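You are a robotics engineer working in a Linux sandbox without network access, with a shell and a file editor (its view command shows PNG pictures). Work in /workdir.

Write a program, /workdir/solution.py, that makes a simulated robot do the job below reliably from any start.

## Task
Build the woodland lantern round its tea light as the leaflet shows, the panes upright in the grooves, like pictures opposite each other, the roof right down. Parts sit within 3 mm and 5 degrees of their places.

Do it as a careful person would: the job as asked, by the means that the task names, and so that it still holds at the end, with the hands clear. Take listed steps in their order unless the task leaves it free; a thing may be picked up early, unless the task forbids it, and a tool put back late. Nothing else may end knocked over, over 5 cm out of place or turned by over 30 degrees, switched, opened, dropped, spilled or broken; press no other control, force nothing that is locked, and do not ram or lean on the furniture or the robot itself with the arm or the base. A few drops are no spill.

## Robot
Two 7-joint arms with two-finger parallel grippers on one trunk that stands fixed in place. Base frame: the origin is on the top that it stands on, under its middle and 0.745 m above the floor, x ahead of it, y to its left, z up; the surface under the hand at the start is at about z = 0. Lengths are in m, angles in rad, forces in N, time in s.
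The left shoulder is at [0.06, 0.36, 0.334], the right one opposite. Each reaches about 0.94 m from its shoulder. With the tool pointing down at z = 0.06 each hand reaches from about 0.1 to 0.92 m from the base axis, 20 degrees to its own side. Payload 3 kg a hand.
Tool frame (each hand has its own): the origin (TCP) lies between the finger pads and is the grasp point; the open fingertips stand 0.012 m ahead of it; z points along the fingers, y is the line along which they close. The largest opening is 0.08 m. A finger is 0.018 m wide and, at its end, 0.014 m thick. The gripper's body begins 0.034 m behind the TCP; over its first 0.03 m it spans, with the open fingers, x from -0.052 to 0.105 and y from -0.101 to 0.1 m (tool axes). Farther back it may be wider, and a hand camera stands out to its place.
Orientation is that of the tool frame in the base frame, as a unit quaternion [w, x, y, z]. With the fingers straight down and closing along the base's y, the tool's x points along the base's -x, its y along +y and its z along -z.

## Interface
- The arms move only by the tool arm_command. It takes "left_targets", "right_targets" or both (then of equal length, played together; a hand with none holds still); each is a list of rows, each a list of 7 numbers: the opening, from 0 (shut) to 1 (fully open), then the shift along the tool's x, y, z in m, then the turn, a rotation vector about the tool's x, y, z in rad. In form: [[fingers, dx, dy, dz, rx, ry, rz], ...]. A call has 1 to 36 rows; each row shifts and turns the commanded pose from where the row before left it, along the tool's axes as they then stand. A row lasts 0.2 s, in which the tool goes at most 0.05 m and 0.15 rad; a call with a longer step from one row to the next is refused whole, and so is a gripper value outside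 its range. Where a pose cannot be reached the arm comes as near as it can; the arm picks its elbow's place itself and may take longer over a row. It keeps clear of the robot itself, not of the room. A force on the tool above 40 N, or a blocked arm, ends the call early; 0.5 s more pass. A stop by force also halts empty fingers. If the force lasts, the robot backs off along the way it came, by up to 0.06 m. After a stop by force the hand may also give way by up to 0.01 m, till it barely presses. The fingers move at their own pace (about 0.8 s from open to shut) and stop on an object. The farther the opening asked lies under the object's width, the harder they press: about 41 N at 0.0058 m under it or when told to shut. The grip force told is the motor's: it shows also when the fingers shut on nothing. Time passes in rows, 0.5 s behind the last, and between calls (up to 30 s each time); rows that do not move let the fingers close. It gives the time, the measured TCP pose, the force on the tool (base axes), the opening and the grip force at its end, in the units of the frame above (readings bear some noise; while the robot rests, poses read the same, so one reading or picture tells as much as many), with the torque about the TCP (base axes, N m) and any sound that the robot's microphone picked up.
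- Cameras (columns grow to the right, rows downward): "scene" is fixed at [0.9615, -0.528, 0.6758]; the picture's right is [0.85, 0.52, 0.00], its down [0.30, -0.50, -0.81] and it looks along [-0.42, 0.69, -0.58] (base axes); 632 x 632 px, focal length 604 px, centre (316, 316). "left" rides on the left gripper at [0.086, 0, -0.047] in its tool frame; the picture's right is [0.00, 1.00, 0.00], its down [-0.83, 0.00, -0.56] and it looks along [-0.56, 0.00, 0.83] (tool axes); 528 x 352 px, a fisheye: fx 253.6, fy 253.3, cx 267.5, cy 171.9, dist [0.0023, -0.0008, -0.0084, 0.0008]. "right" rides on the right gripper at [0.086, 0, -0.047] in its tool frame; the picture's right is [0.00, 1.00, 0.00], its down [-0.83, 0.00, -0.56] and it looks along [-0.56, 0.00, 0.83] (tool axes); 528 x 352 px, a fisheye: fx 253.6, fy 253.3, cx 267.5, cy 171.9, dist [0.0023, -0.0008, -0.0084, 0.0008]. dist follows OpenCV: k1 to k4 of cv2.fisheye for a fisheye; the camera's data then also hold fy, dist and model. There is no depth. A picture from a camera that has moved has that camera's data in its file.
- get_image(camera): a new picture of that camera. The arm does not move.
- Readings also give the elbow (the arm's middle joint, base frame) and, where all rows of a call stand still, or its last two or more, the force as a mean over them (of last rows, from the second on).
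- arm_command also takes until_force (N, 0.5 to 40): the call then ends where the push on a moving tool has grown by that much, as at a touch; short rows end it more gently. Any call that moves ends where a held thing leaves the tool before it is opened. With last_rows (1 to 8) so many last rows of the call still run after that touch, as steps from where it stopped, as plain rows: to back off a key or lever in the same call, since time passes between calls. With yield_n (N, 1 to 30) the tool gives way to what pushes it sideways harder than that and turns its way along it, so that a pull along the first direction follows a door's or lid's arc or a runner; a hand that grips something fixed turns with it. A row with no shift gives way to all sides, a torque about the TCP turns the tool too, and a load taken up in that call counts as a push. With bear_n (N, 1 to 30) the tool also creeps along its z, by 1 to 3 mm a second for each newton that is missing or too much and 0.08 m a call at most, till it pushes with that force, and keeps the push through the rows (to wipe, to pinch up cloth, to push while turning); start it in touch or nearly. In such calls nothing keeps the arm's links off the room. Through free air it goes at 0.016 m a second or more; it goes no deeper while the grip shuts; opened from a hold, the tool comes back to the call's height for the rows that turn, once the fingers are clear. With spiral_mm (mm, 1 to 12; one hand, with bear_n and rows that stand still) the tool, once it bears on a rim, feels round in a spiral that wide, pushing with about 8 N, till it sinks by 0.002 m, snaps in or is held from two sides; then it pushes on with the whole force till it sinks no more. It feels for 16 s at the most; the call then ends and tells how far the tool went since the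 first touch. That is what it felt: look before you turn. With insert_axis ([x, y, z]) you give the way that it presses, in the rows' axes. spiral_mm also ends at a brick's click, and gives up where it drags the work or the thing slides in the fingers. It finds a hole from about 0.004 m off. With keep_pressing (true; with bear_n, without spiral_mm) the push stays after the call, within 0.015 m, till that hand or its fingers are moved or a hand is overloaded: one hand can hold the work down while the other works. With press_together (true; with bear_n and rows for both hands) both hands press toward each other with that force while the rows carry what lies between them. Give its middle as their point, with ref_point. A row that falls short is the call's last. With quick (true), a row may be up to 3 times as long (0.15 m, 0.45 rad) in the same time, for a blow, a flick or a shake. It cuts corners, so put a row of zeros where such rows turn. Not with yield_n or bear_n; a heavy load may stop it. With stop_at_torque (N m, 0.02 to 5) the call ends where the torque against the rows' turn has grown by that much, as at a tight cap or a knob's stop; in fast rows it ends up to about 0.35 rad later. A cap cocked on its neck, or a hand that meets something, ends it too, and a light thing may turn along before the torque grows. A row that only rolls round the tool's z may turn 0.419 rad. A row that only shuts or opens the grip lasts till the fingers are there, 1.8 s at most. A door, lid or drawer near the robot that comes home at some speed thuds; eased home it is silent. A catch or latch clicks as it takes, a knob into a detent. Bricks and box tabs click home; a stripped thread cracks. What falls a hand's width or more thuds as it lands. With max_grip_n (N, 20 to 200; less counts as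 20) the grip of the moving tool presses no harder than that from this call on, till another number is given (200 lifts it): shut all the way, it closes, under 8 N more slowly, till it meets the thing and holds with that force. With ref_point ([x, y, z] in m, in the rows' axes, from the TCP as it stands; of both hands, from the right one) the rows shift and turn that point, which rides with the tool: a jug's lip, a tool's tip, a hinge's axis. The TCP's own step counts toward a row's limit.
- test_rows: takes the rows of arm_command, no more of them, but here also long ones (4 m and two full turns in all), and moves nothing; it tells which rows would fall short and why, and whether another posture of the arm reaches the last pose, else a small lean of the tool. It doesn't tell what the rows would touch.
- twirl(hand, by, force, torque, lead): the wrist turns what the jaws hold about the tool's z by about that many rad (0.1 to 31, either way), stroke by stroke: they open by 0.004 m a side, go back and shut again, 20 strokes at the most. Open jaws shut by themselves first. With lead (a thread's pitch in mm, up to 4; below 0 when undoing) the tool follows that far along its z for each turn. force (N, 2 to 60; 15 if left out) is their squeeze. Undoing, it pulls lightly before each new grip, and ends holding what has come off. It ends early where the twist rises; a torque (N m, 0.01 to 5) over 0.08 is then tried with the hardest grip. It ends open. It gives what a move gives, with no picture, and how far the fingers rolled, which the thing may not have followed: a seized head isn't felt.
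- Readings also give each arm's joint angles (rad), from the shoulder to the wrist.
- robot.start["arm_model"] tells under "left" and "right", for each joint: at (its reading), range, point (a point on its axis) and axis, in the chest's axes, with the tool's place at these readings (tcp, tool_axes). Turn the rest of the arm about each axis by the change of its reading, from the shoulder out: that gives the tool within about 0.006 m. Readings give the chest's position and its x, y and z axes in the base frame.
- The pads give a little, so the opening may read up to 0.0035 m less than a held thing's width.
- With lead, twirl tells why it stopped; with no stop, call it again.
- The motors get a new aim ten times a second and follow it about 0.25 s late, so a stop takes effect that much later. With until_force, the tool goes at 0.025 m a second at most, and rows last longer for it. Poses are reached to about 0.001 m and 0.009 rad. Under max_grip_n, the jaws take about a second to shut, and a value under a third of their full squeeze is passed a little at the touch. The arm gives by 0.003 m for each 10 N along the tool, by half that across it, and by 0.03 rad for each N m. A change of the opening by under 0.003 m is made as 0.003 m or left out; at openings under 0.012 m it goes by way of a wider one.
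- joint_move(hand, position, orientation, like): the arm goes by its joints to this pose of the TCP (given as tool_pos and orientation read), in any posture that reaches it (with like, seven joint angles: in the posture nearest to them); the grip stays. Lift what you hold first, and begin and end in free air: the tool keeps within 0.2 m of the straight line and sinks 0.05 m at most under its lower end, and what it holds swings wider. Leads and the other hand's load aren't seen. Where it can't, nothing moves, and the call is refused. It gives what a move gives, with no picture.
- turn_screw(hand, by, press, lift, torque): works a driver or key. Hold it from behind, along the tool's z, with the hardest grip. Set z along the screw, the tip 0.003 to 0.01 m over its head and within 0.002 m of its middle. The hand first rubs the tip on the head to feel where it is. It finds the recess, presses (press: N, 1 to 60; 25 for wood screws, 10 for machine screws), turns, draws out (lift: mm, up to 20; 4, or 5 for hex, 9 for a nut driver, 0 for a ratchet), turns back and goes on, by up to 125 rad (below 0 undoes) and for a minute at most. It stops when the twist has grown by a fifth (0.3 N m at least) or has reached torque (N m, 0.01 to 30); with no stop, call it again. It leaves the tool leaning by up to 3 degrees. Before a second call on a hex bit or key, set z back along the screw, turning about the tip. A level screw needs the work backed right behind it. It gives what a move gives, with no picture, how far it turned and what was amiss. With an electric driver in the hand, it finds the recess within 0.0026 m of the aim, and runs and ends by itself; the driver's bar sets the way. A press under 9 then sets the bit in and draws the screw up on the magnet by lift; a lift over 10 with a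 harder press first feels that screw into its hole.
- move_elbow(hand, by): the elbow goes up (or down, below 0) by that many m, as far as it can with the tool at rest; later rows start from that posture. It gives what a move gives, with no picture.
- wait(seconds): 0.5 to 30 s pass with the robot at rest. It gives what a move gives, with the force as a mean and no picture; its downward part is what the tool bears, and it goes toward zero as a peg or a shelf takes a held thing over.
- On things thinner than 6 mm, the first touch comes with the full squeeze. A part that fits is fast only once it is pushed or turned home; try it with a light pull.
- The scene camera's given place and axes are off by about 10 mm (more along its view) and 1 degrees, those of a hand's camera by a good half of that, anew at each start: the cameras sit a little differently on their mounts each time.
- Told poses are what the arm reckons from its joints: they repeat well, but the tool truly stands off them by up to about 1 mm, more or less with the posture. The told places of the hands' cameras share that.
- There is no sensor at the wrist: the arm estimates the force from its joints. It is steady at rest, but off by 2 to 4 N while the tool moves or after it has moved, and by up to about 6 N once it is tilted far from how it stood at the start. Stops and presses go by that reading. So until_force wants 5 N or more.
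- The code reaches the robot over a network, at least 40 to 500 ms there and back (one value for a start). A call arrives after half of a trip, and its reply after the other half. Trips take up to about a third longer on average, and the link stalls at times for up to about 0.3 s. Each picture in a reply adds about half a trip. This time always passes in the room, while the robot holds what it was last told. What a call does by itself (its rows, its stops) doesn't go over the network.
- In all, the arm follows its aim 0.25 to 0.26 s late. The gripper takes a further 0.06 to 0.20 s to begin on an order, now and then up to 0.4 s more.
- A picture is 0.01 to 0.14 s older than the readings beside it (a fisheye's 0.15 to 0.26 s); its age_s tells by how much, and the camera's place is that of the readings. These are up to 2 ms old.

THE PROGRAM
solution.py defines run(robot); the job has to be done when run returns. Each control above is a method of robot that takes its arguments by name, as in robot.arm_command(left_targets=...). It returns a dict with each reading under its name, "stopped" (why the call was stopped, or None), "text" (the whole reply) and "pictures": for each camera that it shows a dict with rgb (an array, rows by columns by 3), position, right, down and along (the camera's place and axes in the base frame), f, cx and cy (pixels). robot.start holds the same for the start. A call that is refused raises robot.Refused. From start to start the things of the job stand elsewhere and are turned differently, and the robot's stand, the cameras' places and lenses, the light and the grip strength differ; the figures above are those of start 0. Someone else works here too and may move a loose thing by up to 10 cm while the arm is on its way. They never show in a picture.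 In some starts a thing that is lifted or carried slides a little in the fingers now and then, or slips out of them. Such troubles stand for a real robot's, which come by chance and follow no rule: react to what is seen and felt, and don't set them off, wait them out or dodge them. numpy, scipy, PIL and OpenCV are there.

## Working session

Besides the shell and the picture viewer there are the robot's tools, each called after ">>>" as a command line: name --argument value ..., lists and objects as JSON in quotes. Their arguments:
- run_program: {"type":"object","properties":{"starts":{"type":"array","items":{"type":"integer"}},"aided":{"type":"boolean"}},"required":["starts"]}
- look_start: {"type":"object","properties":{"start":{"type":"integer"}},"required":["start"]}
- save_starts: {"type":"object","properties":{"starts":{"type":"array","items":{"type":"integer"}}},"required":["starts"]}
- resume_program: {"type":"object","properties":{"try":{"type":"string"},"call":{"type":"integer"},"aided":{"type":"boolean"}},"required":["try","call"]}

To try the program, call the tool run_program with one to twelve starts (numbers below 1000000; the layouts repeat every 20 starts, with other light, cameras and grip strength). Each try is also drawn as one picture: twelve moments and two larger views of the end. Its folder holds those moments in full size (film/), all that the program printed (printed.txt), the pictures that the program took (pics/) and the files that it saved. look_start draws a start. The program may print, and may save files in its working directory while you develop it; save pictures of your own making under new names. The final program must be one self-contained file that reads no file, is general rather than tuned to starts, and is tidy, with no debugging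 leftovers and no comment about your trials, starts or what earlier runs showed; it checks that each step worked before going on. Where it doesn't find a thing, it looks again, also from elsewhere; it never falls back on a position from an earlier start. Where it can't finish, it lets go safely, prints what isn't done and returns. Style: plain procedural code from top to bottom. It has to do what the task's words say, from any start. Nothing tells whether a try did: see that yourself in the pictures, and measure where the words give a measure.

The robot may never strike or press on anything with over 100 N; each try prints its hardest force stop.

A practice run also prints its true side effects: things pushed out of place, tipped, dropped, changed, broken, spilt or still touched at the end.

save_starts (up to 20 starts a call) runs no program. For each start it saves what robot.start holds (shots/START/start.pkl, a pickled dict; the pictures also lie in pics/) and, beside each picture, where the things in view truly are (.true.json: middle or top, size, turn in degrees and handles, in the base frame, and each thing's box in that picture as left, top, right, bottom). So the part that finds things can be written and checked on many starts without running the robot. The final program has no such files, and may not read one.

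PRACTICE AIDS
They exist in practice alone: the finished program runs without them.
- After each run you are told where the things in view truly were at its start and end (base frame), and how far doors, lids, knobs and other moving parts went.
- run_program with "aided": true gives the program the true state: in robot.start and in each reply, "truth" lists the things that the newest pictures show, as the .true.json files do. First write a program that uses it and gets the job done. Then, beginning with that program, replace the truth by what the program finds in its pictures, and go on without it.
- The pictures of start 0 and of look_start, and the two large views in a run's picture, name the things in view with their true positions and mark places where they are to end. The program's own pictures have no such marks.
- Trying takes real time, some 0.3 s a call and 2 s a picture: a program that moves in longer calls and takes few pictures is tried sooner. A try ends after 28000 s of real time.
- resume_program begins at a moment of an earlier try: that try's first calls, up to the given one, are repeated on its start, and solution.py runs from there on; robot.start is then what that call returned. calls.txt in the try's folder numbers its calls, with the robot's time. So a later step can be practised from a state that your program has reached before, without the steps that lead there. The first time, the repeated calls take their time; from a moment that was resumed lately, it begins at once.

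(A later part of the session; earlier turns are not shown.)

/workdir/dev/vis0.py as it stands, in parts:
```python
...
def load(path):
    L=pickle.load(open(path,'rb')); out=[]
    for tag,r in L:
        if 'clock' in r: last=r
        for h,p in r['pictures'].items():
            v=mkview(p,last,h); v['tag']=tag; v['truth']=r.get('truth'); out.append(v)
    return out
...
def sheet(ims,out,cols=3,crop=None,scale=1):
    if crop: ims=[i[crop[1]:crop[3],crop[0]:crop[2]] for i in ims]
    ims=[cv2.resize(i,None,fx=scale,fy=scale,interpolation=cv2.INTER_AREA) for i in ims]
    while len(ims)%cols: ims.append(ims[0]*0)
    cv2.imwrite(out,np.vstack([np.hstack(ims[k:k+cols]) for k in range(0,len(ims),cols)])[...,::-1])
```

```bash
cd /workdir; cat solution.py | tail -80; cat dev/show.py; cat shots/0/pics/*scene*.true.json | head -c 5000; ls shots/0 shots/0/pics
```

```text
def quat_R(q): return Rot.from_quat([q[1],q[2],q[3],q[0]]).as_matrix()
def down(yaw=0.0,pitch=0.0,roll=0.0):
    return Rot.from_euler('z',yaw).as_matrix()@np.diag([-1.,1,-1])@Rot.from_euler('y',pitch).as_matrix()@Rot.from_euler('x',roll).as_matrix()
def pose(h):
    r=S['r']; return np.array(r[h+'_tool_pos']),quat_R(r[h+'_orientation'])
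def rows_to(p0,R0,p1,R1,g,step=0.04,turn=0.12):
    rv=Rot.from_matrix(R0.T@R1).as_rotvec(); d=np.array(p1)-p0
    n=int(max(1,np.ceil(np.linalg.norm(d)/step),np.ceil(np.linalg.norm(rv)/turn)))
    rows=[]
    for i in range(n):
        R=R0@Rot.from_rotvec(rv*i/n).as_matrix()
        rows.append([float(g)]+list(map(float,R.T@d/n))+list(map(float,rv/n)))
    return rows
LOG=[]
def keep(r,tag=''):
    S['r']=r; LOG.append((tag,r)); return r
def move(robot,h,p,R,g,step=0.04,tag='',still=0,**kw):
    p0,R0=pose(h)
    rows=rows_to(p0,R0,p,R,g,step)+[[float(g),0,0,0,0,0,0]]*still
    t=time.time()
    r=keep(robot.arm_command(**{h+'_targets':rows},**kw),tag)
    p1,R1=pose(h)
    print(tag,h,'n',len(rows),'err mm',np.round((p1-p)*1e3,2),'rot mrad',np.round(Rot.from_matrix(R1@R.T).as_rotvec()*1e3,1),'F',r[h+'_ft_force'],'T',r[h+'_ft_torque'],'open',r[h+'_opening'],r[h+'_grasp_force'],'stop',r['stopped'],'pics',list(r['pictures']),'clk',r['clock'],'rt %.1f'%(time.time()-t))
    return r
def snap(robot,c,tag=''):
    r=robot.get_image(camera=c); LOG.append((tag,r)); return r
def dump(name='log.pkl'):
    pickle.dump(LOG,open(name,'wb'))
CMD={}
def sync(h): CMD[h]=pose(h)
def go(robot,h,pts,g,step=0.04,tag='',still=0,**kw):
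    if h not in CMD: sync(h)
    rows=[]; p0,R0=CMD[h]
    for p,R in pts:
        p=np.array(p,float); rows+=rows_to(p0,R0,p,R,g,step); p0,R0=p,R
    rows+=[[float(g),0,0,0,0,0,0]]*still
    while rows:
        r=keep(robot.arm_command(**{h+'_targets':rows[:36]},**kw),tag); rows=rows[36:]
        if r['stopped']: break
    CMD[h]=(p0,R0); p1,R1=pose(h)
    if r['stopped'] or kw: sync(h)
    extra=[l for l in r['text'].split('\n') if not l.startswith(('left','right','chest','clock'))]
    print(tag,h[0],'at',np.round(p1*1e3,1),'e',np.round((p1-p0)*1e3,1),np.round(Rot.from_matrix(R1@R0.T).as_rotvec()*1e3).astype(int),'F',r[h+'_ft_force'],'op',r[h+'_opening'],r[h+'_grasp_force'],extra if extra else '')
    return r
def grip(robot,h,g,tag='',**kw):
    c=CMD[h]; r=go(robot,h,[CMD[h]],g,tag=tag,**kw); CMD[h]=c; return r
def tell(r,name,near):
    for t in r['truth']:
        if name in t['name'] and np.linalg.norm(np.array(t['centre'])[:2]-near[:2])<0.03: print('   TRUE',t)
def run(robot):
    sys.stdout=open('log.txt','w')
    try: job(robot)
    finally: dump(); sys.stdout.flush()
def job(robot):
    keep(robot.start,'start')
    V=lambda p,z:np.array([p[0],p[1],z]); D=down(); G=down(np.pi/2)
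    go(robot,'right',[([0.5,-0.3,0.3],D)],1,tag='park')
    h='left'
    # post tops from straight above and close
    for k,(x,z) in enumerate([(.496,.125),(.47,.125),(.44,.125)]):
        go(robot,h,[([x,.242,.2],D),([x,.242,z],D)],1,still=2); snap(robot,h,'top')
    # side view of the posts, tea light and roof
    go(robot,h,[([.44,.242,.2],D),([.60,.159,.15],down(0,-.5)),([.635,.159,.05],down(0,-.5))],1,still=2); snap(robot,h,'teaside')
    go(robot,h,[([.635,.159,.15],down(0,-.5))],1)
    y=np.radians(161-180); c=np.array([.555,.374,0]); d=np.array([np.cos(y),np.sin(y),0])
    go(robot,h,[(V(c-.03*d,.2),down(y,-.5)),(V(c-.03*d,.14),down(y,-.5))],1,still=2); snap(robot,h,'roofside')
    go(robot,h,[(V(c,.25),D),([.55,.35,.3],D)],1)
    # lift a pane and show it to the left camera
    h='right'; P=[.51,-.115]
    go(robot,h,[(V(P,.14),G)],.3); go(robot,h,[(V(P,.079),G)],.3,step=.02); grip(robot,h,0)
    go(robot,h,[(V(P,.2),G),([.55,.0,.30],D)],0,still=2); snap(robot,h,'held')
    go(robot,'left',[([.55,.25,.25],down(-np.pi/2,-.7)),([.55,.06,.2],down(-np.pi/2,-.9))],1,still=2); snap(robot,'left','paneface')
    go(robot,'left',[([.55,.25,.25],down(-np.pi/2,-.7)),([.55,.35,.3],D)],1)
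    go(robot,h,[(V(P,.2),G),(V(P,.1),G),(V(P,.08),G)],0,step=.02); grip(robot,h,.3); go(robot,h,[(V(P,.2),G)],.3)
    # lift a post and show it to the right camera
    h='left'; P=[.41,.196]
    go(robot,'right',[([.55,-.35,.3],D)],1)
    go(robot,h,[(V(P,.2),D),(V(P,.14),D)],.4); go(robot,h,[(V(P,.096),D)],.4,step=.02); grip(robot,h,0)
    go(robot,h,[(V(P,.22),D),([.55,.05,.30],D)],0,still=2); snap(robot,h,'held')
    go(robot,'right',[([.55,-.2,.25],down(np.pi/2,-.7)),([.55,-.01,.19],down(np.pi/2,-.9))],1,still=2); snap(robot,'right','postface')
import sys,pickle,cv2,numpy as np
L=pickle.load(open(sys.argv[1]+'/log.pkl','rb')); cols=int(sys.argv[2]); sc=float(sys.argv[3]); ims=[]
allp=[(t,c,p) for t,r in L for c,p in r['pictures'].items()]
for a in sys.argv[4:]:
    tag,_,k=a.partition(':'); m=[x for x in allp if x[0]==tag]
    for j in ([int(z) for z in k.split(',')] if k else range(len(m))):
        im=m[j][2]['rgb']; im=cv2.resize(im,(int(528*sc),int(352*sc)),interpolation=cv2.INTER_CUBIC) if im.shape[0]==352 else cv2.copyMakeBorder(cv2.resize(im,(int(352*sc),int(352*sc)),interpolation=cv2.INTER_AREA),0,0,0,int(528*sc)-int(352*sc),0)
        cv2.putText(im,f'{tag}:{j}',(3,14),0,.5,(255,255,0)); ims.append(im)
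while len(ims)%cols: ims.append(ims[0]*0)
cv2.imwrite('/workdir/pics/a.png',np.vstack([np.hstack(ims[k:k+cols]) for k in range(0,len(ims),cols)])[...,::-1])
{"time_s": 0.0, "things": [{"name": "electric tea light", "centre": [0.667, 0.159, 0.028], "size": [0.037, 0.037, 0.037], "yaw": 166.0, "tilt": 0, "foot_top_z": [0.009, 0.046], "box": [373, 364, 397, 390]}, {"name": "grooved post", "centre": [0.41, 0.196, 0.059], "size": [0.016, 0.016, 0.1], "yaw": 90.0, "tilt": 0, "foot_top_z": [0.009, 0.109], "box": [258, 275, 273, 321]}, {"name": "grooved post", "centre": [0.41, 0.242, 0.059], "size": [0.016, 0.016, 0.1], "yaw": 90.0, "tilt": 0, "foot_top_z": [0.009, 0.109], "box": [272, 263, 287, 309]}, {"name": "grooved post", "centre": [0.41, 0.288, 0.059], "size": [0.016, 0.016, 0.1], "yaw": 90.0, "tilt": 0, "foot_top_z": [0.009, 0.109], "box": [286, 252, 300, 297]}, {"name": "grooved post", "centre": [0.41, 0.334, 0.059], "size": [0.016, 0.016, 0.1], "yaw": 90.0, "tilt": 0, "foot_top_z": [0.009, 0.109], "box": [300, 242, 312, 286]}, {"name": "fir pane", "centre": [0.415, -0.115, 0.05], "size": [0.072, 0.003, 0.082], "yaw": 90.0, "tilt": 0, "foot_top_z": [0.009, 0.091], "box": [121, 376, 167, 447]}, {"name": "toadstool pane", "centre": [0.415, -0.22, 0.05], "size": [0.072, 0.003, 0.082], "yaw": 90.0, "tilt": 0, "foot_top_z": [0.009, 0.091], "box": [58, 421, 116, 498]}, {"name": "toadstool pane", "centre": [0.51, -0.115, 0.05], "size": [0.072, 0.003, 0.082], "yaw": 90.0, "tilt": 0, "foot_top_z": [0.009, 0.091], "box": [173, 399, 216, 473]}, {"name": "fir pane", "centre": [0.51, -0.22, 0.05], "size": [0.072, 0.003, 0.082], "yaw": 90.0, "tilt": 0, "foot_top_z": [0.009, 0.091], "box": [112, 449, 167, 530]}, {"name": "lantern roof", "centre": [0.555, 0.374, 0.036], "size": [0.116,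 0.116, 0.054], "yaw": 161.0, "tilt": 0, "foot_top_z": [0.009, 0.063], "box": [339, 273, 424, 323]}, {"name": "lantern foot", "centre": [0.49, 0.05, 0.019], "size": [0.116, 0.116, 0.02], "yaw": 90.0, "tilt": 0, "foot_top_z": [0.009, 0.029], "box": [204, 345, 305, 419]}, {"name": "lantern kit board", "centre": [0.525, 0.05, 0.012], "size": [0.74, 0.31, 0.023], "yaw": 90.0, "tilt": 0, "foot_top_z": [0.0, 0.023], "box": [12, 265, 450, 632]}, {"name": "lantern leaflet", "centre": [0.231, 0.014, 0.133], "size": [0.42, 0.193, 0.265], "yaw": 87.0, "tilt": 0, "foot_top_z": [0.0, 0.265], "box": [0, 222, 243, 447]}]}shots/0:
pics
start.pkl

shots/0/pics:
000_left.json
000_left.png
000_left.true.json
000_right.json
000_right.png
000_right.true.json
000_scene.json
000_scene.png
000_scene.true.json
```

View /workdir/start0/pics/000_scene.png

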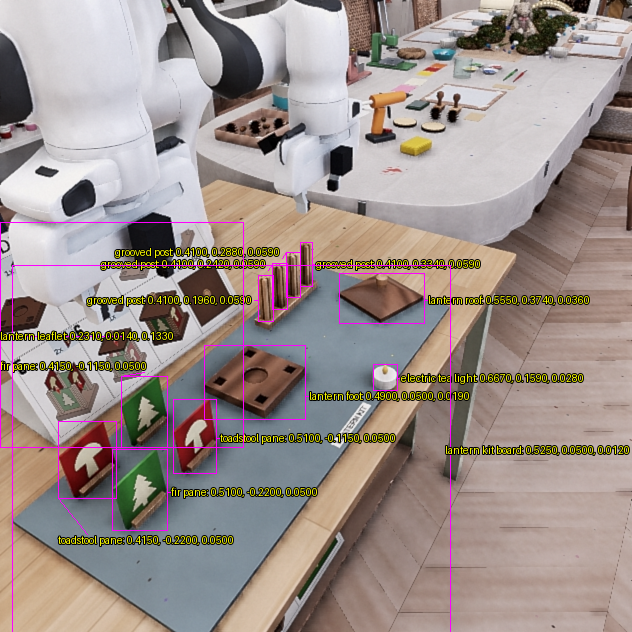

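```bash
cd /workdir; python3 dev/show.py runs/008_start0 3 1.2 top teaside roofside paneface postface held; cat dev/t4.py
```

```text
import sys; sys.path.insert(0,'dev')
from vis0 import *
ALL=[v for v in load('runs/004_start0/log.pkl') if v['tag'].startswith('cal')]
FOOT=solid(bevelbox(.058,.058,-.02,0,.001))
F=np.array([.49,.05,.029])
def model(eye,sock=True):
    P,T=outline(FOOT,eye); parts=[(P,T,np.tile([-.6,.1,.8],(len(P),1)))]
    if sock: parts+=[square((a*.04,b*.04),.0088,-.0005,5,[.7,.5,.5]) for a in(-1,1) for b in(-1,1)]
    return [np.concatenate(z) for z in zip(*parts)]
X={'left':[-0.609,-6.395,-7.576,-8.791,-8.097,-3.264],'right':[-2.326,-8.2,-11.929,-0.347,6.947,7.456]}
ims=[]
for v in [ALL[0],ALL[2],ALL[9],ALL[5],ALL[11],ALL[20]]:
    P,T,W=model(v['p']-F)
    cam=campose(v,np.array(X[v['h']])/1e3)
    y,j=fit(lambda y:[(v,cam,P@rot(y[3:]).T+F+y[:3],T,W)],[0]*6,[.002]*3+[.004]*3,[3,2,1.5,1.5])
    q,n,ok=j['obs'][0]; uv=proj(v,cam,P@rot(y[3:]).T+F+y[:3]); Z=3
    im=cv2.resize(v['rgb'],None,fx=Z,fy=Z,interpolation=cv2.INTER_CUBIC)
    for a,b,o in zip(uv,q,ok):
        if o: 
            cv2.line(im,tuple(((a+.5)*Z).astype(int)),tuple(((a+.5)*Z+(b-a)*30*0+n[0]*0+((b-a))*0).astype(int)),(0,255,0))
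    e=((q-uv)*n).sum(1)
    for a,nn,ee,o in zip(uv,n,e,ok):
        if o: cv2.line(im,tuple(((a+.5)*Z).astype(int)),tuple(((a+.5)*Z+nn*ee*20).astype(int)),(0,255,0))
    ims.append(im)
sheet(ims,'pics/a.png',3,(400,0,1200,800),.8)
```

View /workdir/pics/a.png

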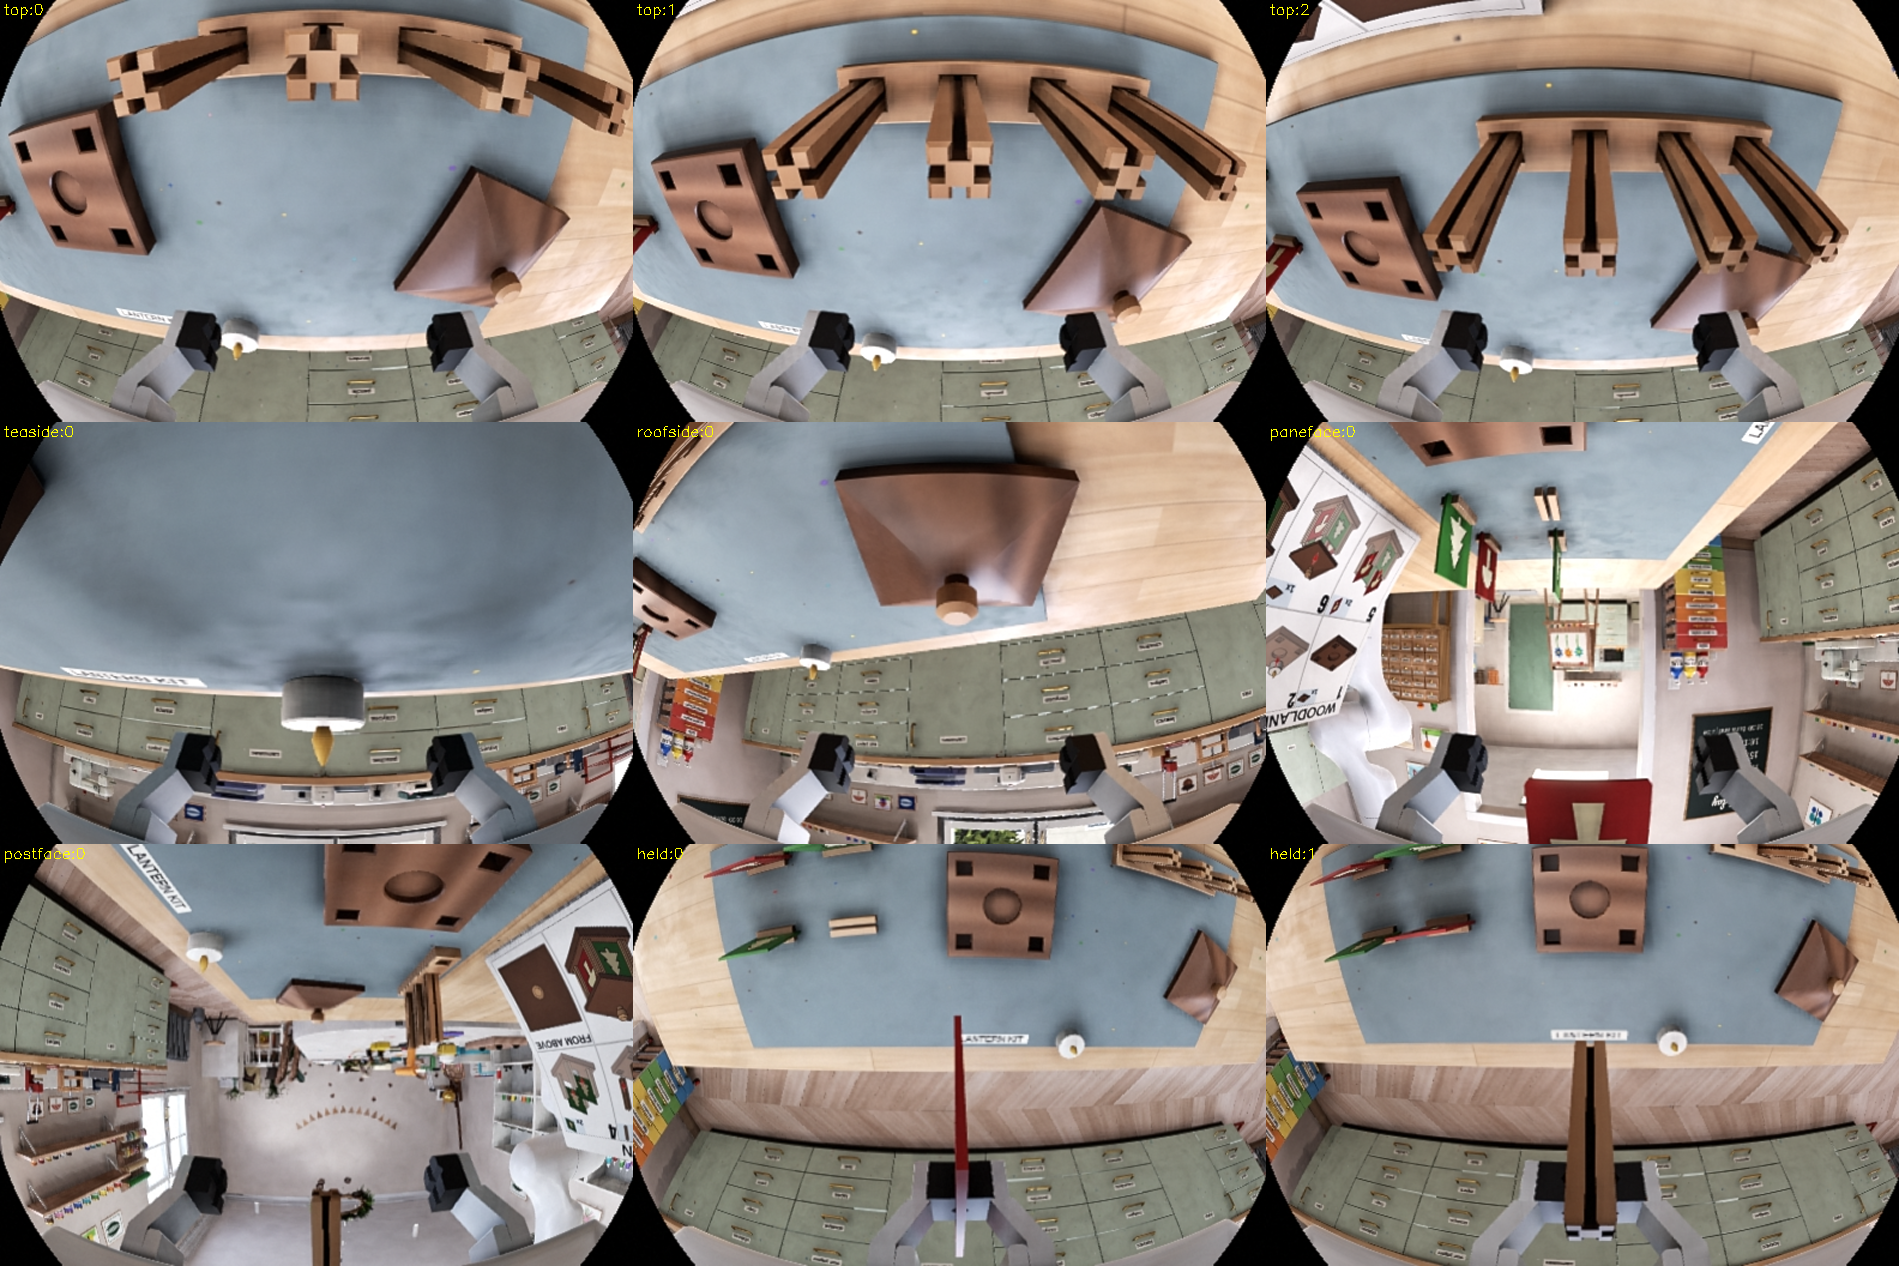

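```bash
cd /workdir; cat > dev/z.py <<'E'
import sys; sys.path.insert(0,'dev')
from vis0 import *
V=load('runs/008_start0/log.pkl')
def crop(v,x,y,w,h,Z): return cv2.resize(v['rgb'][y:y+h,x:x+w],None,fx=Z,fy=Z,interpolation=cv2.INTER_CUBIC)
T={}
for v in V: T.setdefault(v['tag'],[]).append(v)
ims=[crop(T['top'][0],220,5,100,90,6),crop(T['top'][1],220,90,100,90,6),crop(T['top'][2],220,150,100,90,6),crop(T['paneface'][0],205,262,100,90,6),crop(T['postface'][0],220,262,100,90,6),crop(T['held'][1],220,262,100,90,6)]
sheet(ims,'pics/a.png',3)
E
python3 dev/z.py
```

```text
(no output)
```

View /workdir/pics/a.png

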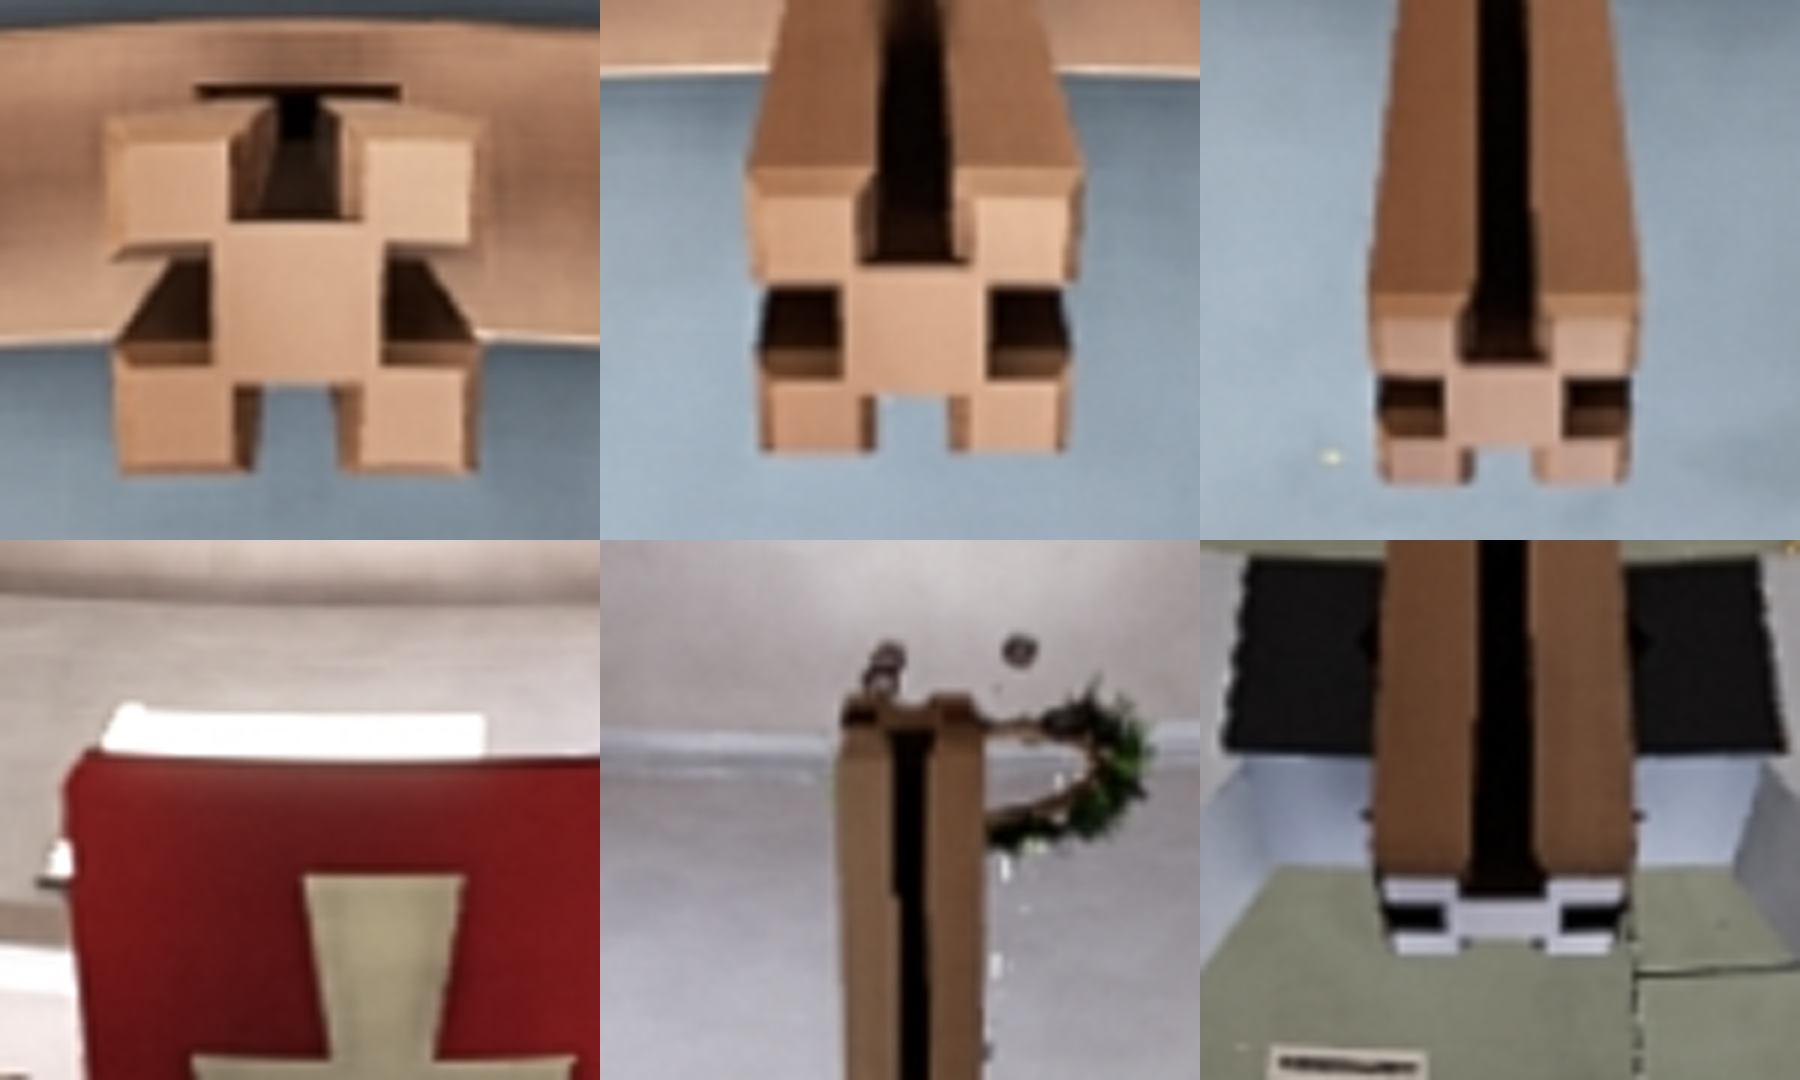

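```bash
cd /workdir; cat > dev/z.py <<'E'
import cv2,numpy as np,pickle
ims=[]
for k in range(20):
    s=pickle.load(open(f'shots/{k}/start.pkl','rb'))
    im=s['pictures']['left']['rgb'][0:250,40:500].copy(); cv2.putText(im,str(k),(3,14),0,.5,(255,255,0)); ims.append(im)
cv2.imwrite('pics/a.png',np.vstack([np.hstack(ims[k:k+4]) for k in range(0,20,4)])[...,::-1])
import json
for k in range(20):
    T=json.load(open(f'shots/{k}/pics/000_scene.true.json'))['things']
    d={}
    for c in ('scene','left','right'):
        for t in json.load(open(f'shots/{k}/pics/000_{c}.true.json'))['things']: d[t['name']]=t
    F=np.array(d['lantern foot']['centre']); L=d.get('lantern leaflet')
    s=pickle.load(open(f'shots/{k}/start.pkl','rb'))
    print(k,F[:2],d['lantern foot']['yaw'],'leaf',np.round(np.array(L['centre'])-F,3)[:2],L['yaw'],L['size'],'tea',np.round(np.array(d['electric tea light']['centre'])-F,3)[:2],'roof',np.round(np.array(d['lantern roof']['centre'])-F,3)[:2],s['left_tool_pos'],s['right_tool_pos'], [n for n in d if 'lantern' not in n and 'pane' not in n and 'post' not in n and 'tea' not in n])
E
python3 dev/z.py
```

```text
0 [0.49 0.05] 90.0 leaf [-0.259 -0.036] 87.0 [0.42, 0.193, 0.265] tea [0.177 0.109] roof [0.065 0.324] [0.489, 0.2542, 0.2613] [0.5373, -0.1861, 0.3446] []
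1 [0.49 0.05] 90.0 leaf [-0.252 -0.011] 85.0 [0.42, 0.193, 0.265] tea [0.12  0.102] roof [0.079 0.332] [0.4798, 0.2189, 0.2956] [0.5354, -0.1936, 0.3596] []Traceback (most recent call last):
  File "/workdir/dev/z.py", line 15, in <module>
    print(k,F[:2],d['lantern foot']['yaw'],'leaf',np.round(np.array(L['centre'])-F,3)[:2],L['yaw'],L['size'],'tea',np.round(np.array(d['electric tea light']['centre'])-F,3)[:2],'roof',np.round(np.array(d['lantern roof']['centre'])-F,3)[:2],s['left_tool_pos'],s['right_tool_pos'], [n for n in d if 'lantern' not in n and 'pane' not in n and 'post' not in n and 'tea' not in n])
                                                                    ~^^^^^^^^^^
TypeError: 'NoneType' object is not subscriptable
```

View /workdir/pics/a.png

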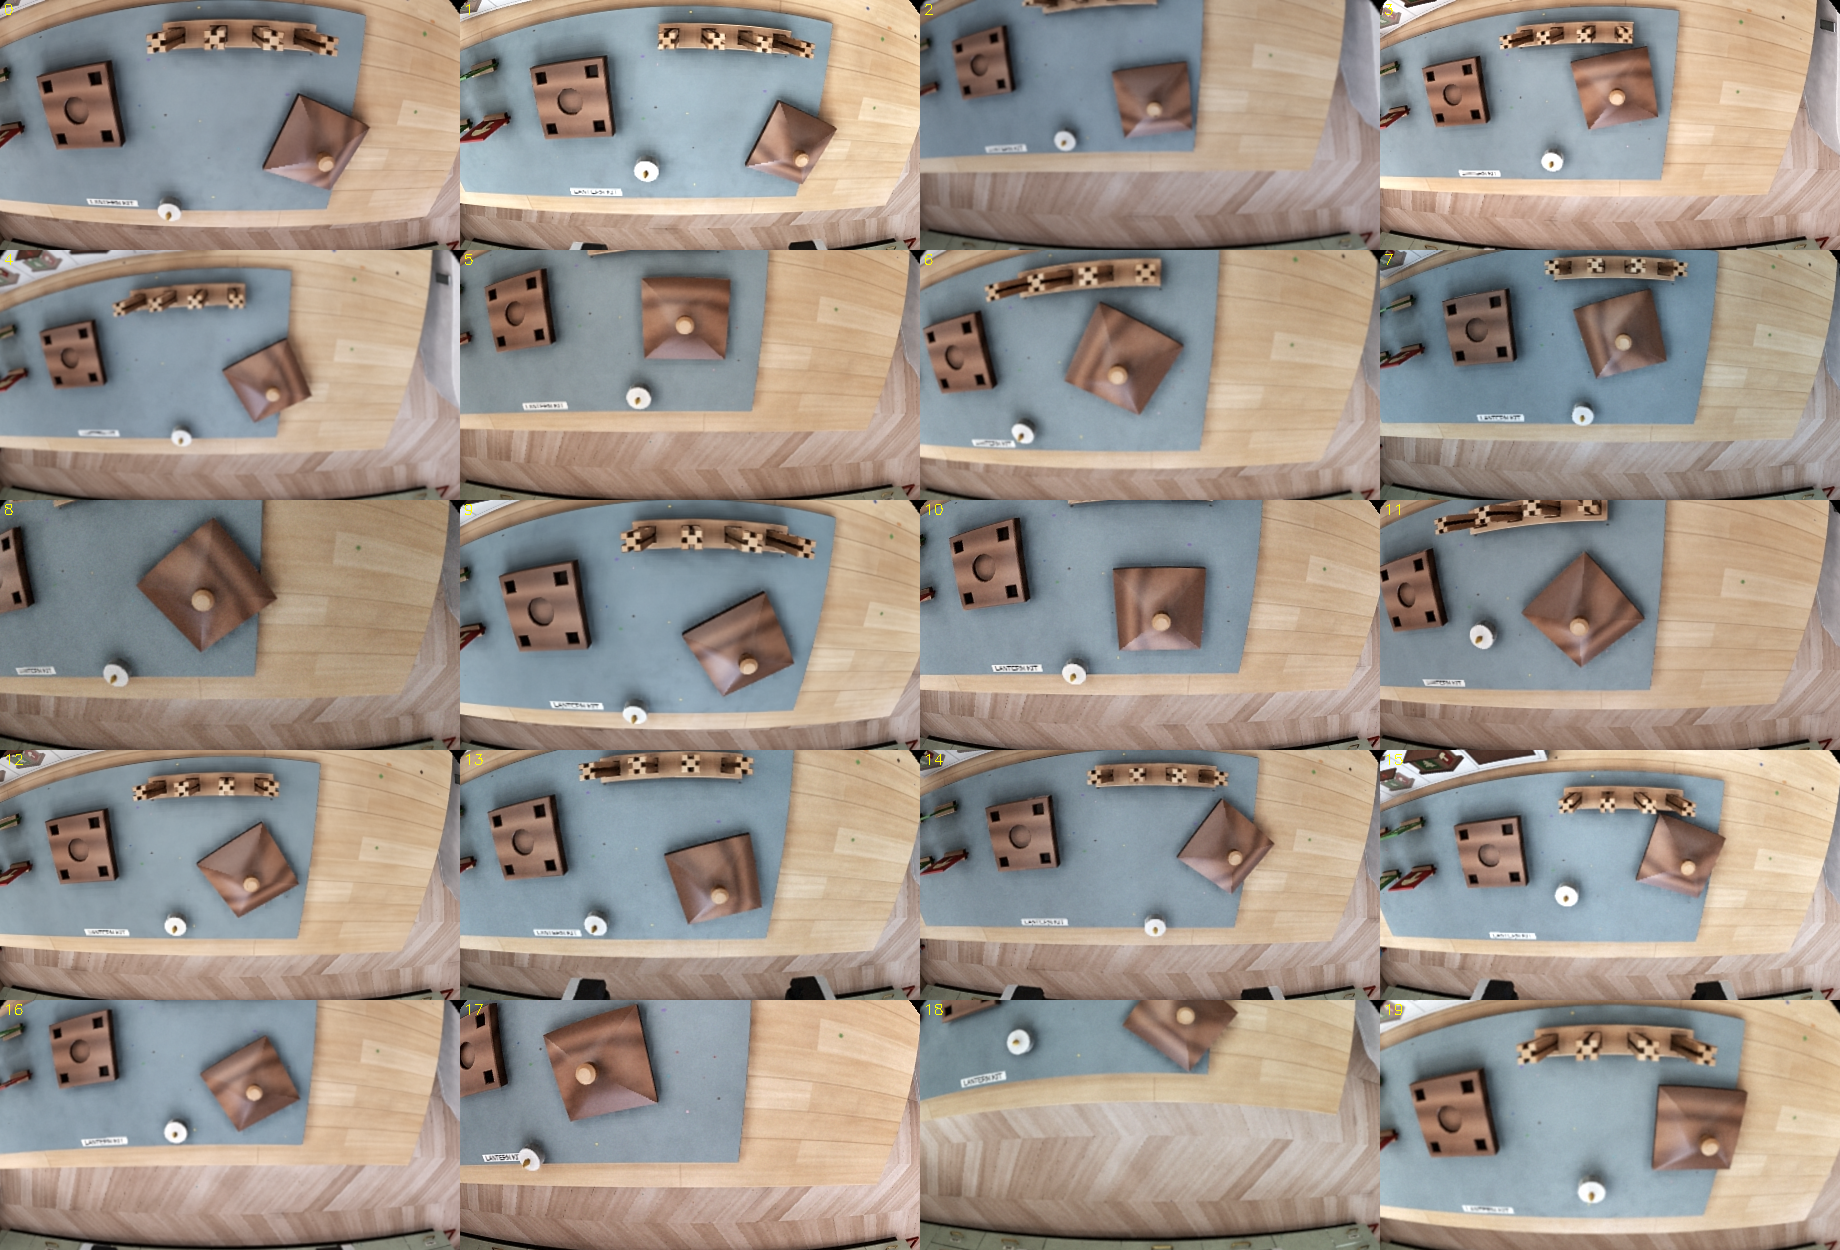

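```bash
cd /workdir; cat > dev/z.py <<'E'
import cv2,numpy as np,pickle,json
for k in range(20):
    d={}
    for c in ('scene','left','right'):
        for t in json.load(open(f'shots/{k}/pics/000_{c}.true.json'))['things']: d[t['name']]=t
    F=np.array(d['lantern foot']['centre']); L=d.get('lantern leaflet')
    s=pickle.load(open(f'shots/{k}/start.pkl','rb'))
    out=[]
    for h in('left','right'):
        im=s['pictures'][h]['rgb'].astype(float)[:200]; m=(im[...,2]>im[...,0]*1.03)&(im[...,1]>im[...,0])&(im[...,1]>70); out.append(np.median(im[m],0).astype(int))
    print(k,F[:2],'leaf',L and (np.round(np.array(L['centre'])-F,3)[:2],L['yaw']),np.round(s['left_tool_pos'],2),np.round(s['right_tool_pos'],2),*out)
E
python3 dev/z.py; grep -h "" runs/007_start1/log.txt | head -50 | cut -c1-200
```

```text
0 [0.49 0.05] leaf (array([-0.259, -0.036]), 87.0) [0.49 0.25 0.26] [ 0.54 -0.19  0.34] [134 147 157] [127 143 154]
1 [0.49 0.05] leaf (array([-0.252, -0.011]), 85.0) [0.48 0.22 0.3 ] [ 0.54 -0.19  0.36] [157 175 185] [123 142 150]
2 [0.54 0.05] leaf None [0.6  0.33 0.35] [ 0.58 -0.18  0.35] [118 133 147] [124 138 148]
3 [0.44 0.05] leaf None [0.43 0.32 0.35] [ 0.65 -0.17  0.35] [155 168 177] [142 156 164]
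4 [0.49 0.  ] leaf (array([-0.249,  0.041]), 89.0) [0.46 0.27 0.36] [ 0.65 -0.24  0.32] [132 147 159] [119 134 142]
5 [ 0.54 -0.05] leaf (array([-0.243, -0.123]), 91.0) [0.6  0.22 0.32] [ 0.6  -0.31  0.26] [136 147 151] [135 149 155]
6 [0.54 0.1 ] leaf (array([-0.261, -0.036]), 92.0) [0.55 0.39 0.27] [ 0.56 -0.06  0.34] [136 151 160] [142 153 163]
7 [0.49 0.05] leaf (array([-0.246, -0.012]), 93.0) [0.51 0.26 0.34] [ 0.57 -0.1   0.26] [114 138 152] [135 152 159]
8 [0.54 0.  ] leaf (array([-0.256, -0.025]), 86.0) [0.6  0.33 0.26] [ 0.56 -0.2   0.25] [115 128 133] [125 135 142]
9 [0.54 0.  ] leaf (array([-0.248, -0.1  ]), 90.0) [0.53 0.18 0.26] [ 0.49 -0.21  0.35] [129 149 160] [125 142 153]
10 [ 0.49 -0.1 ] leaf (array([-0.24 , -0.032]), 90.0) [0.55 0.12 0.29] [ 0.51 -0.38  0.29] [134 149 159] [124 140 155]
11 [0.54 0.  ] leaf (array([-0.26 , -0.007]), 86.0) [0.55 0.3  0.29] [ 0.59 -0.26  0.3 ] [129 141 149] [140 157 164]
12 [0.54 0.  ] leaf (array([-0.247, -0.017]), 90.0) [0.53 0.24 0.33] [ 0.61 -0.3   0.35] [138 153 162] [143 158 169]
13 [ 0.54 -0.1 ] leaf (array([-0.261, -0.012]), 85.0) [0.55 0.14 0.28] [ 0.47 -0.34  0.25] [135 154 166] [129 141 147]
14 [0.54 0.  ] leaf (array([-0.249, -0.014]), 90.0) [0.54 0.2  0.34] [ 0.53 -0.21  0.26] [130 145 154] [130 144 150]
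15 [0.54 0.  ] leaf (array([-0.234, -0.106]), 91.0) [0.51 0.19 0.33] [ 0.54 -0.27  0.33] [150 169 182] [126 144 156]
16 [0.54 0.  ] leaf (array([-0.251,  0.05 ]), 93.0) [0.6  0.23 0.36] [ 0.62 -0.26  0.31] [140 156 168] [109 126 135]
17 [0.44 0.1 ] leaf (array([-0.248, -0.067]), 89.0) [0.54 0.4  0.25] [ 0.53 -0.13  0.29] [141 153 162] [127 138 146]
18 [0.44 0.  ] leaf None [0.64 0.28 0.34] [ 0.62 -0.23  0.31] [125 143 150] [142 157 163]
19 [0.54 0.  ] leaf (array([-0.242, -0.02 ]), 89.0) [0.52 0.2  0.25] [ 0.64 -0.25  0.33] [148 165 174] [125 134 135]
park r at [ 500.1 -300.2  299.8] e [ 0.1 -0.2 -0.2] [2 0 0] F [1.7, 0.5, -1.1] op 0.0802 0.0 
tea_over l at [609.9 152.1 139.8] e [-0.1  0.1 -0.2] [ 2  4 -4] F [-1.1, -1.0, 1.1] op 0.06 0.0 
   TRUE tea_over [0.61, 0.152, 0.028] -55.0 0 rel [ 1.000e-01 -1.000e-01 -1.118e+02] exp [0. 0. 0.]
tea_at l at [609.9 152.   29.7] e [-0.1  0.  -0.3] [ 0  2 -4] F [-0.1, -0.3, 0.7] op 0.06 0.1 
   TRUE tea_at [0.61, 0.152, 0.028] -55.0 0 rel [ 0.1  0.  -1.7] exp [0. 0. 0.]
tea_grip l at [609.9 152.2  29.8] e [-0.1  0.2 -0.2] [ 0  0 -4] F [0.5, 0.0, 0.9] op 0.0357 26.2 
tea_lift l at [610.1 152.6  60.3] e [0.1 0.6 0.3] [ 0  2 -4] F [-0.9, 0.9, 0.1] op 0.0357 26.0 
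   TRUE tea_lift [0.61, 0.153, 0.058] -56.0 0 rel [-0.1  0.4 -2.3] exp [0. 1. 0.]
tea_high l at [489.9  50.8  80.2] e [-0.1  0.8  0.2] [ 2  0 -2] F [-0.8, 0.2, 1.2] op 0.0357 25.6 
   TRUE tea_high [0.49, 0.051, 0.078] -56.0 0 rel [ 0.1  0.2 -2.2] exp [0. 1. 0.]
tea_pre l at [490.6  50.   55.5] e [0.6 0.  0.5] [ 0  0 -4] F [-1.0, -1.7, 1.2] op 0.0357 26.0 
   TRUE tea_pre [0.49, 0.051, 0.053] -56.0 0 rel [-0.6  1.  -2.5] exp [0. 1. 0.]
tea_fix l at [490.2  49.1  54.7] e [ 0.2  0.1 -0.3] [ 0  0 -4] F [-0.8, -1.2, 0.9] op 0.0357 26.4 
tea_in l at [490.4  48.8  43.3] e [ 0.4 -0.2  2.3] [ 2  0 -4] F [-1.6, 0.2, 5.4] op 0.0357 26.0 
   TRUE tea_in [0.491, 0.049, 0.041] -56.0 0 rel [ 0.6  0.2 -2.3] exp [ 1. -1.  0.]
tea_open l at [490.3  48.7  43.2] e [-0.1 -0.1 -0.1] [0 0 0] F [-1.0, -0.2, 0.6] op 0.0509 0.0 
tea_up l at [488.9  50.7 147.5] e [-1.1  0.7 -2.5] [0 0 6] F [-0.8, 0.3, 0.3] op 0.0509 0.1 
   TRUE tea_up [0.491, 0.049, 0.041] -56.0 0 rel [   2.1   -1.7 -106.5] exp [ 1. -1.  0.]
post_over l at [408.8 196.3 138. ] e [-1.2  0.3 -2. ] [-4 -2  6] F [0.0, -0.2, 0.7] op 0.0319 0.1 
   TRUE post_over [0.41, 0.196, 0.059] 90.0 0 rel [  1.2  -0.3 -79. ] exp [0. 0. 0.]
post_at l at [408.5 195.9  93.9] e [-1.5 -0.1 -2.1] [0 0 6] F [-0.3, 0.6, 0.2] op 0.0319 0.0 
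   TRUE post_at [0.41, 0.196, 0.059] 90.0 0 rel [  1.5   0.1 -34.9] exp [0. 0. 0.]
post_grip l at [408.7 196.4  93.5] e [-1.3  0.4 -2.5] [0 0 6] F [0.0, 0.4, 0.3] op 0.016 25.7 
post_lift l at [408.8 195.6 123.9] e [-1.2 -0.4 -2.1] [0 0 4] F [-1.1, 0.0, -0.2] op 0.016 26.0 
   TRUE post_lift [0.41, 0.196, 0.09] 91.0 0 rel [  1.2   0.4 -33.9] exp [0. 0. 1.]
post_high l at [529.9  10.6 213.2] e [-0.1  0.6 -1.8] [2 0 6] F [-1.6, 0.2, 0.4] op 0.016 25.8 
   TRUE post_high [0.531, 0.011, 0.178] 90.0 0 rel [  1.1   0.4 -35.2] exp [1. 1. 0.]
post_pre l at [529.6  10.2 119.6] e [-0.4  0.2 -1.4] [ 0 -2  6] F [-0.5, -0.8, 1.5] op 0.016 26.1 
   TRUE post_pre [0.531, 0.011, 0.085] 90.0 0 rel [  1.4   0.8 -34.6] exp [1. 1. 1.]
post_fix l at [528.6  10.  119.1] e [-0.4  1.  -1.9] [2 0 6] F [-0.7, 0.2, 1.1] op 0.016 25.9 
post_in l at [529.2   9.5  99.2] e [ 0.2  0.5 -0.8] [2 0 6] F [-0.8, 1.2, 4.3] op 0.016 26.1 
   TRUE post_in [0.531, 0.01, 0.065] 90.0 0 rel [  1.8   0.5 -34.2] exp [ 1. -0.  0.]
post_open l at [529.    9.8  98.2] e [-0.2  0.3 -1. ] [0 0 0] F [0.0, 0.2, 0.3] op 0.027 0.0 
post_up l at [529.7  10.3 149.2] e [-0.3  0.3 -0.8] [ 0 -2 -6] F [-1.1, 0.9, -0.5] op 0.027 0.1 
   TRUE post_up [0.53, 0.01, 0.065] 90.0 0 rel [  0.3  -0.3 -84.2] exp [ 0. -0.  0.]
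post_over l at [409.5 242.3 138.2] e [-0.5  0.3 -1.8] [-4 -4 -6] F [-2.2, 0.1, 1.3] op 0.0319 0.1 
   TRUE post_over [0.41, 0.242, 0.059] 90.0 0 rel [  0.5  -0.3 -79.2] exp [0. 0. 0.]
post_at l at [410.2 241.9  94.1] e [ 0.2 -0.1 -1.9] [ 0 -2 -4] F [-0.1, 0.6, 1.2] op 0.0319 0.1 
   TRUE post_at [0.41, 0.242, 0.059] 90.0 0 rel [ -0.2   0.1 -35.1] exp [0. 0. 0.]
post_grip l at [410.1 241.9  94.1] e [ 0.1 -0.1 -1.9] [ 0 -2 -4] F [0.4, 0.6, 1.5] op 0.016 25.4 
post_lift l at [409.9 242.  124.5] e [-0.1  0.  -1.5] [ 0 -2 -4] F [0.3, -0.9, 0.1] op 0.016 26.5 
   TRUE post_lift [0.41, 0.243, 0.089] 90.0 0 rel [  0.1   1.  -35.5] exp [0. 1. 0.]
post_high l at [450.4  10.3 214. ] e [ 0.4  0.3 -1. ] [-6  0 -2] F [-0.4, -0.2, -0.4] op 0.016 26.3 
   TRUE post_high [0.45, 0.011, 0.179] 90.0 0 rel [ -0.4   0.7 -35. ] exp [0. 1. 1.]
post_pre l at [450.7   9.7 120.3] e [ 0.7 -0.3 -0.7] [-6  0 -2] F [-0.5, 0.4, 0.7] op 0.016 25.7 
   TRUE post_pre [0.451, 0.01, 0.085] 90.0 0 rel [  0.3   0.3 -35.3] exp [ 1. -0.  1.]
post_fix l at [449.2   9.9 120.2] e [ 0.2 -0.1 -0.8] [-6  0 -2] F [-0.5, 0.5, 0.2] op 0.016 25.2 
post_in l at [449.6   9.8 100. ] e [ 0.6 -0.2  0. ] [-6  2 -2] F [-2.3, -1.1, 2.5] op 0.016 25.9 
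   TRUE post_in [0.45, 0.01, 0.065] 90.0 0 rel [  0.4   0.2 -35. ] exp [ 0. -0.  0.]
post_open l at [449.6   9.8  99.9] e [ 0.   0.  -0.1] [0 0 0] F [-2.0, -1.0, 0.8] op 0.027 0.1 
```

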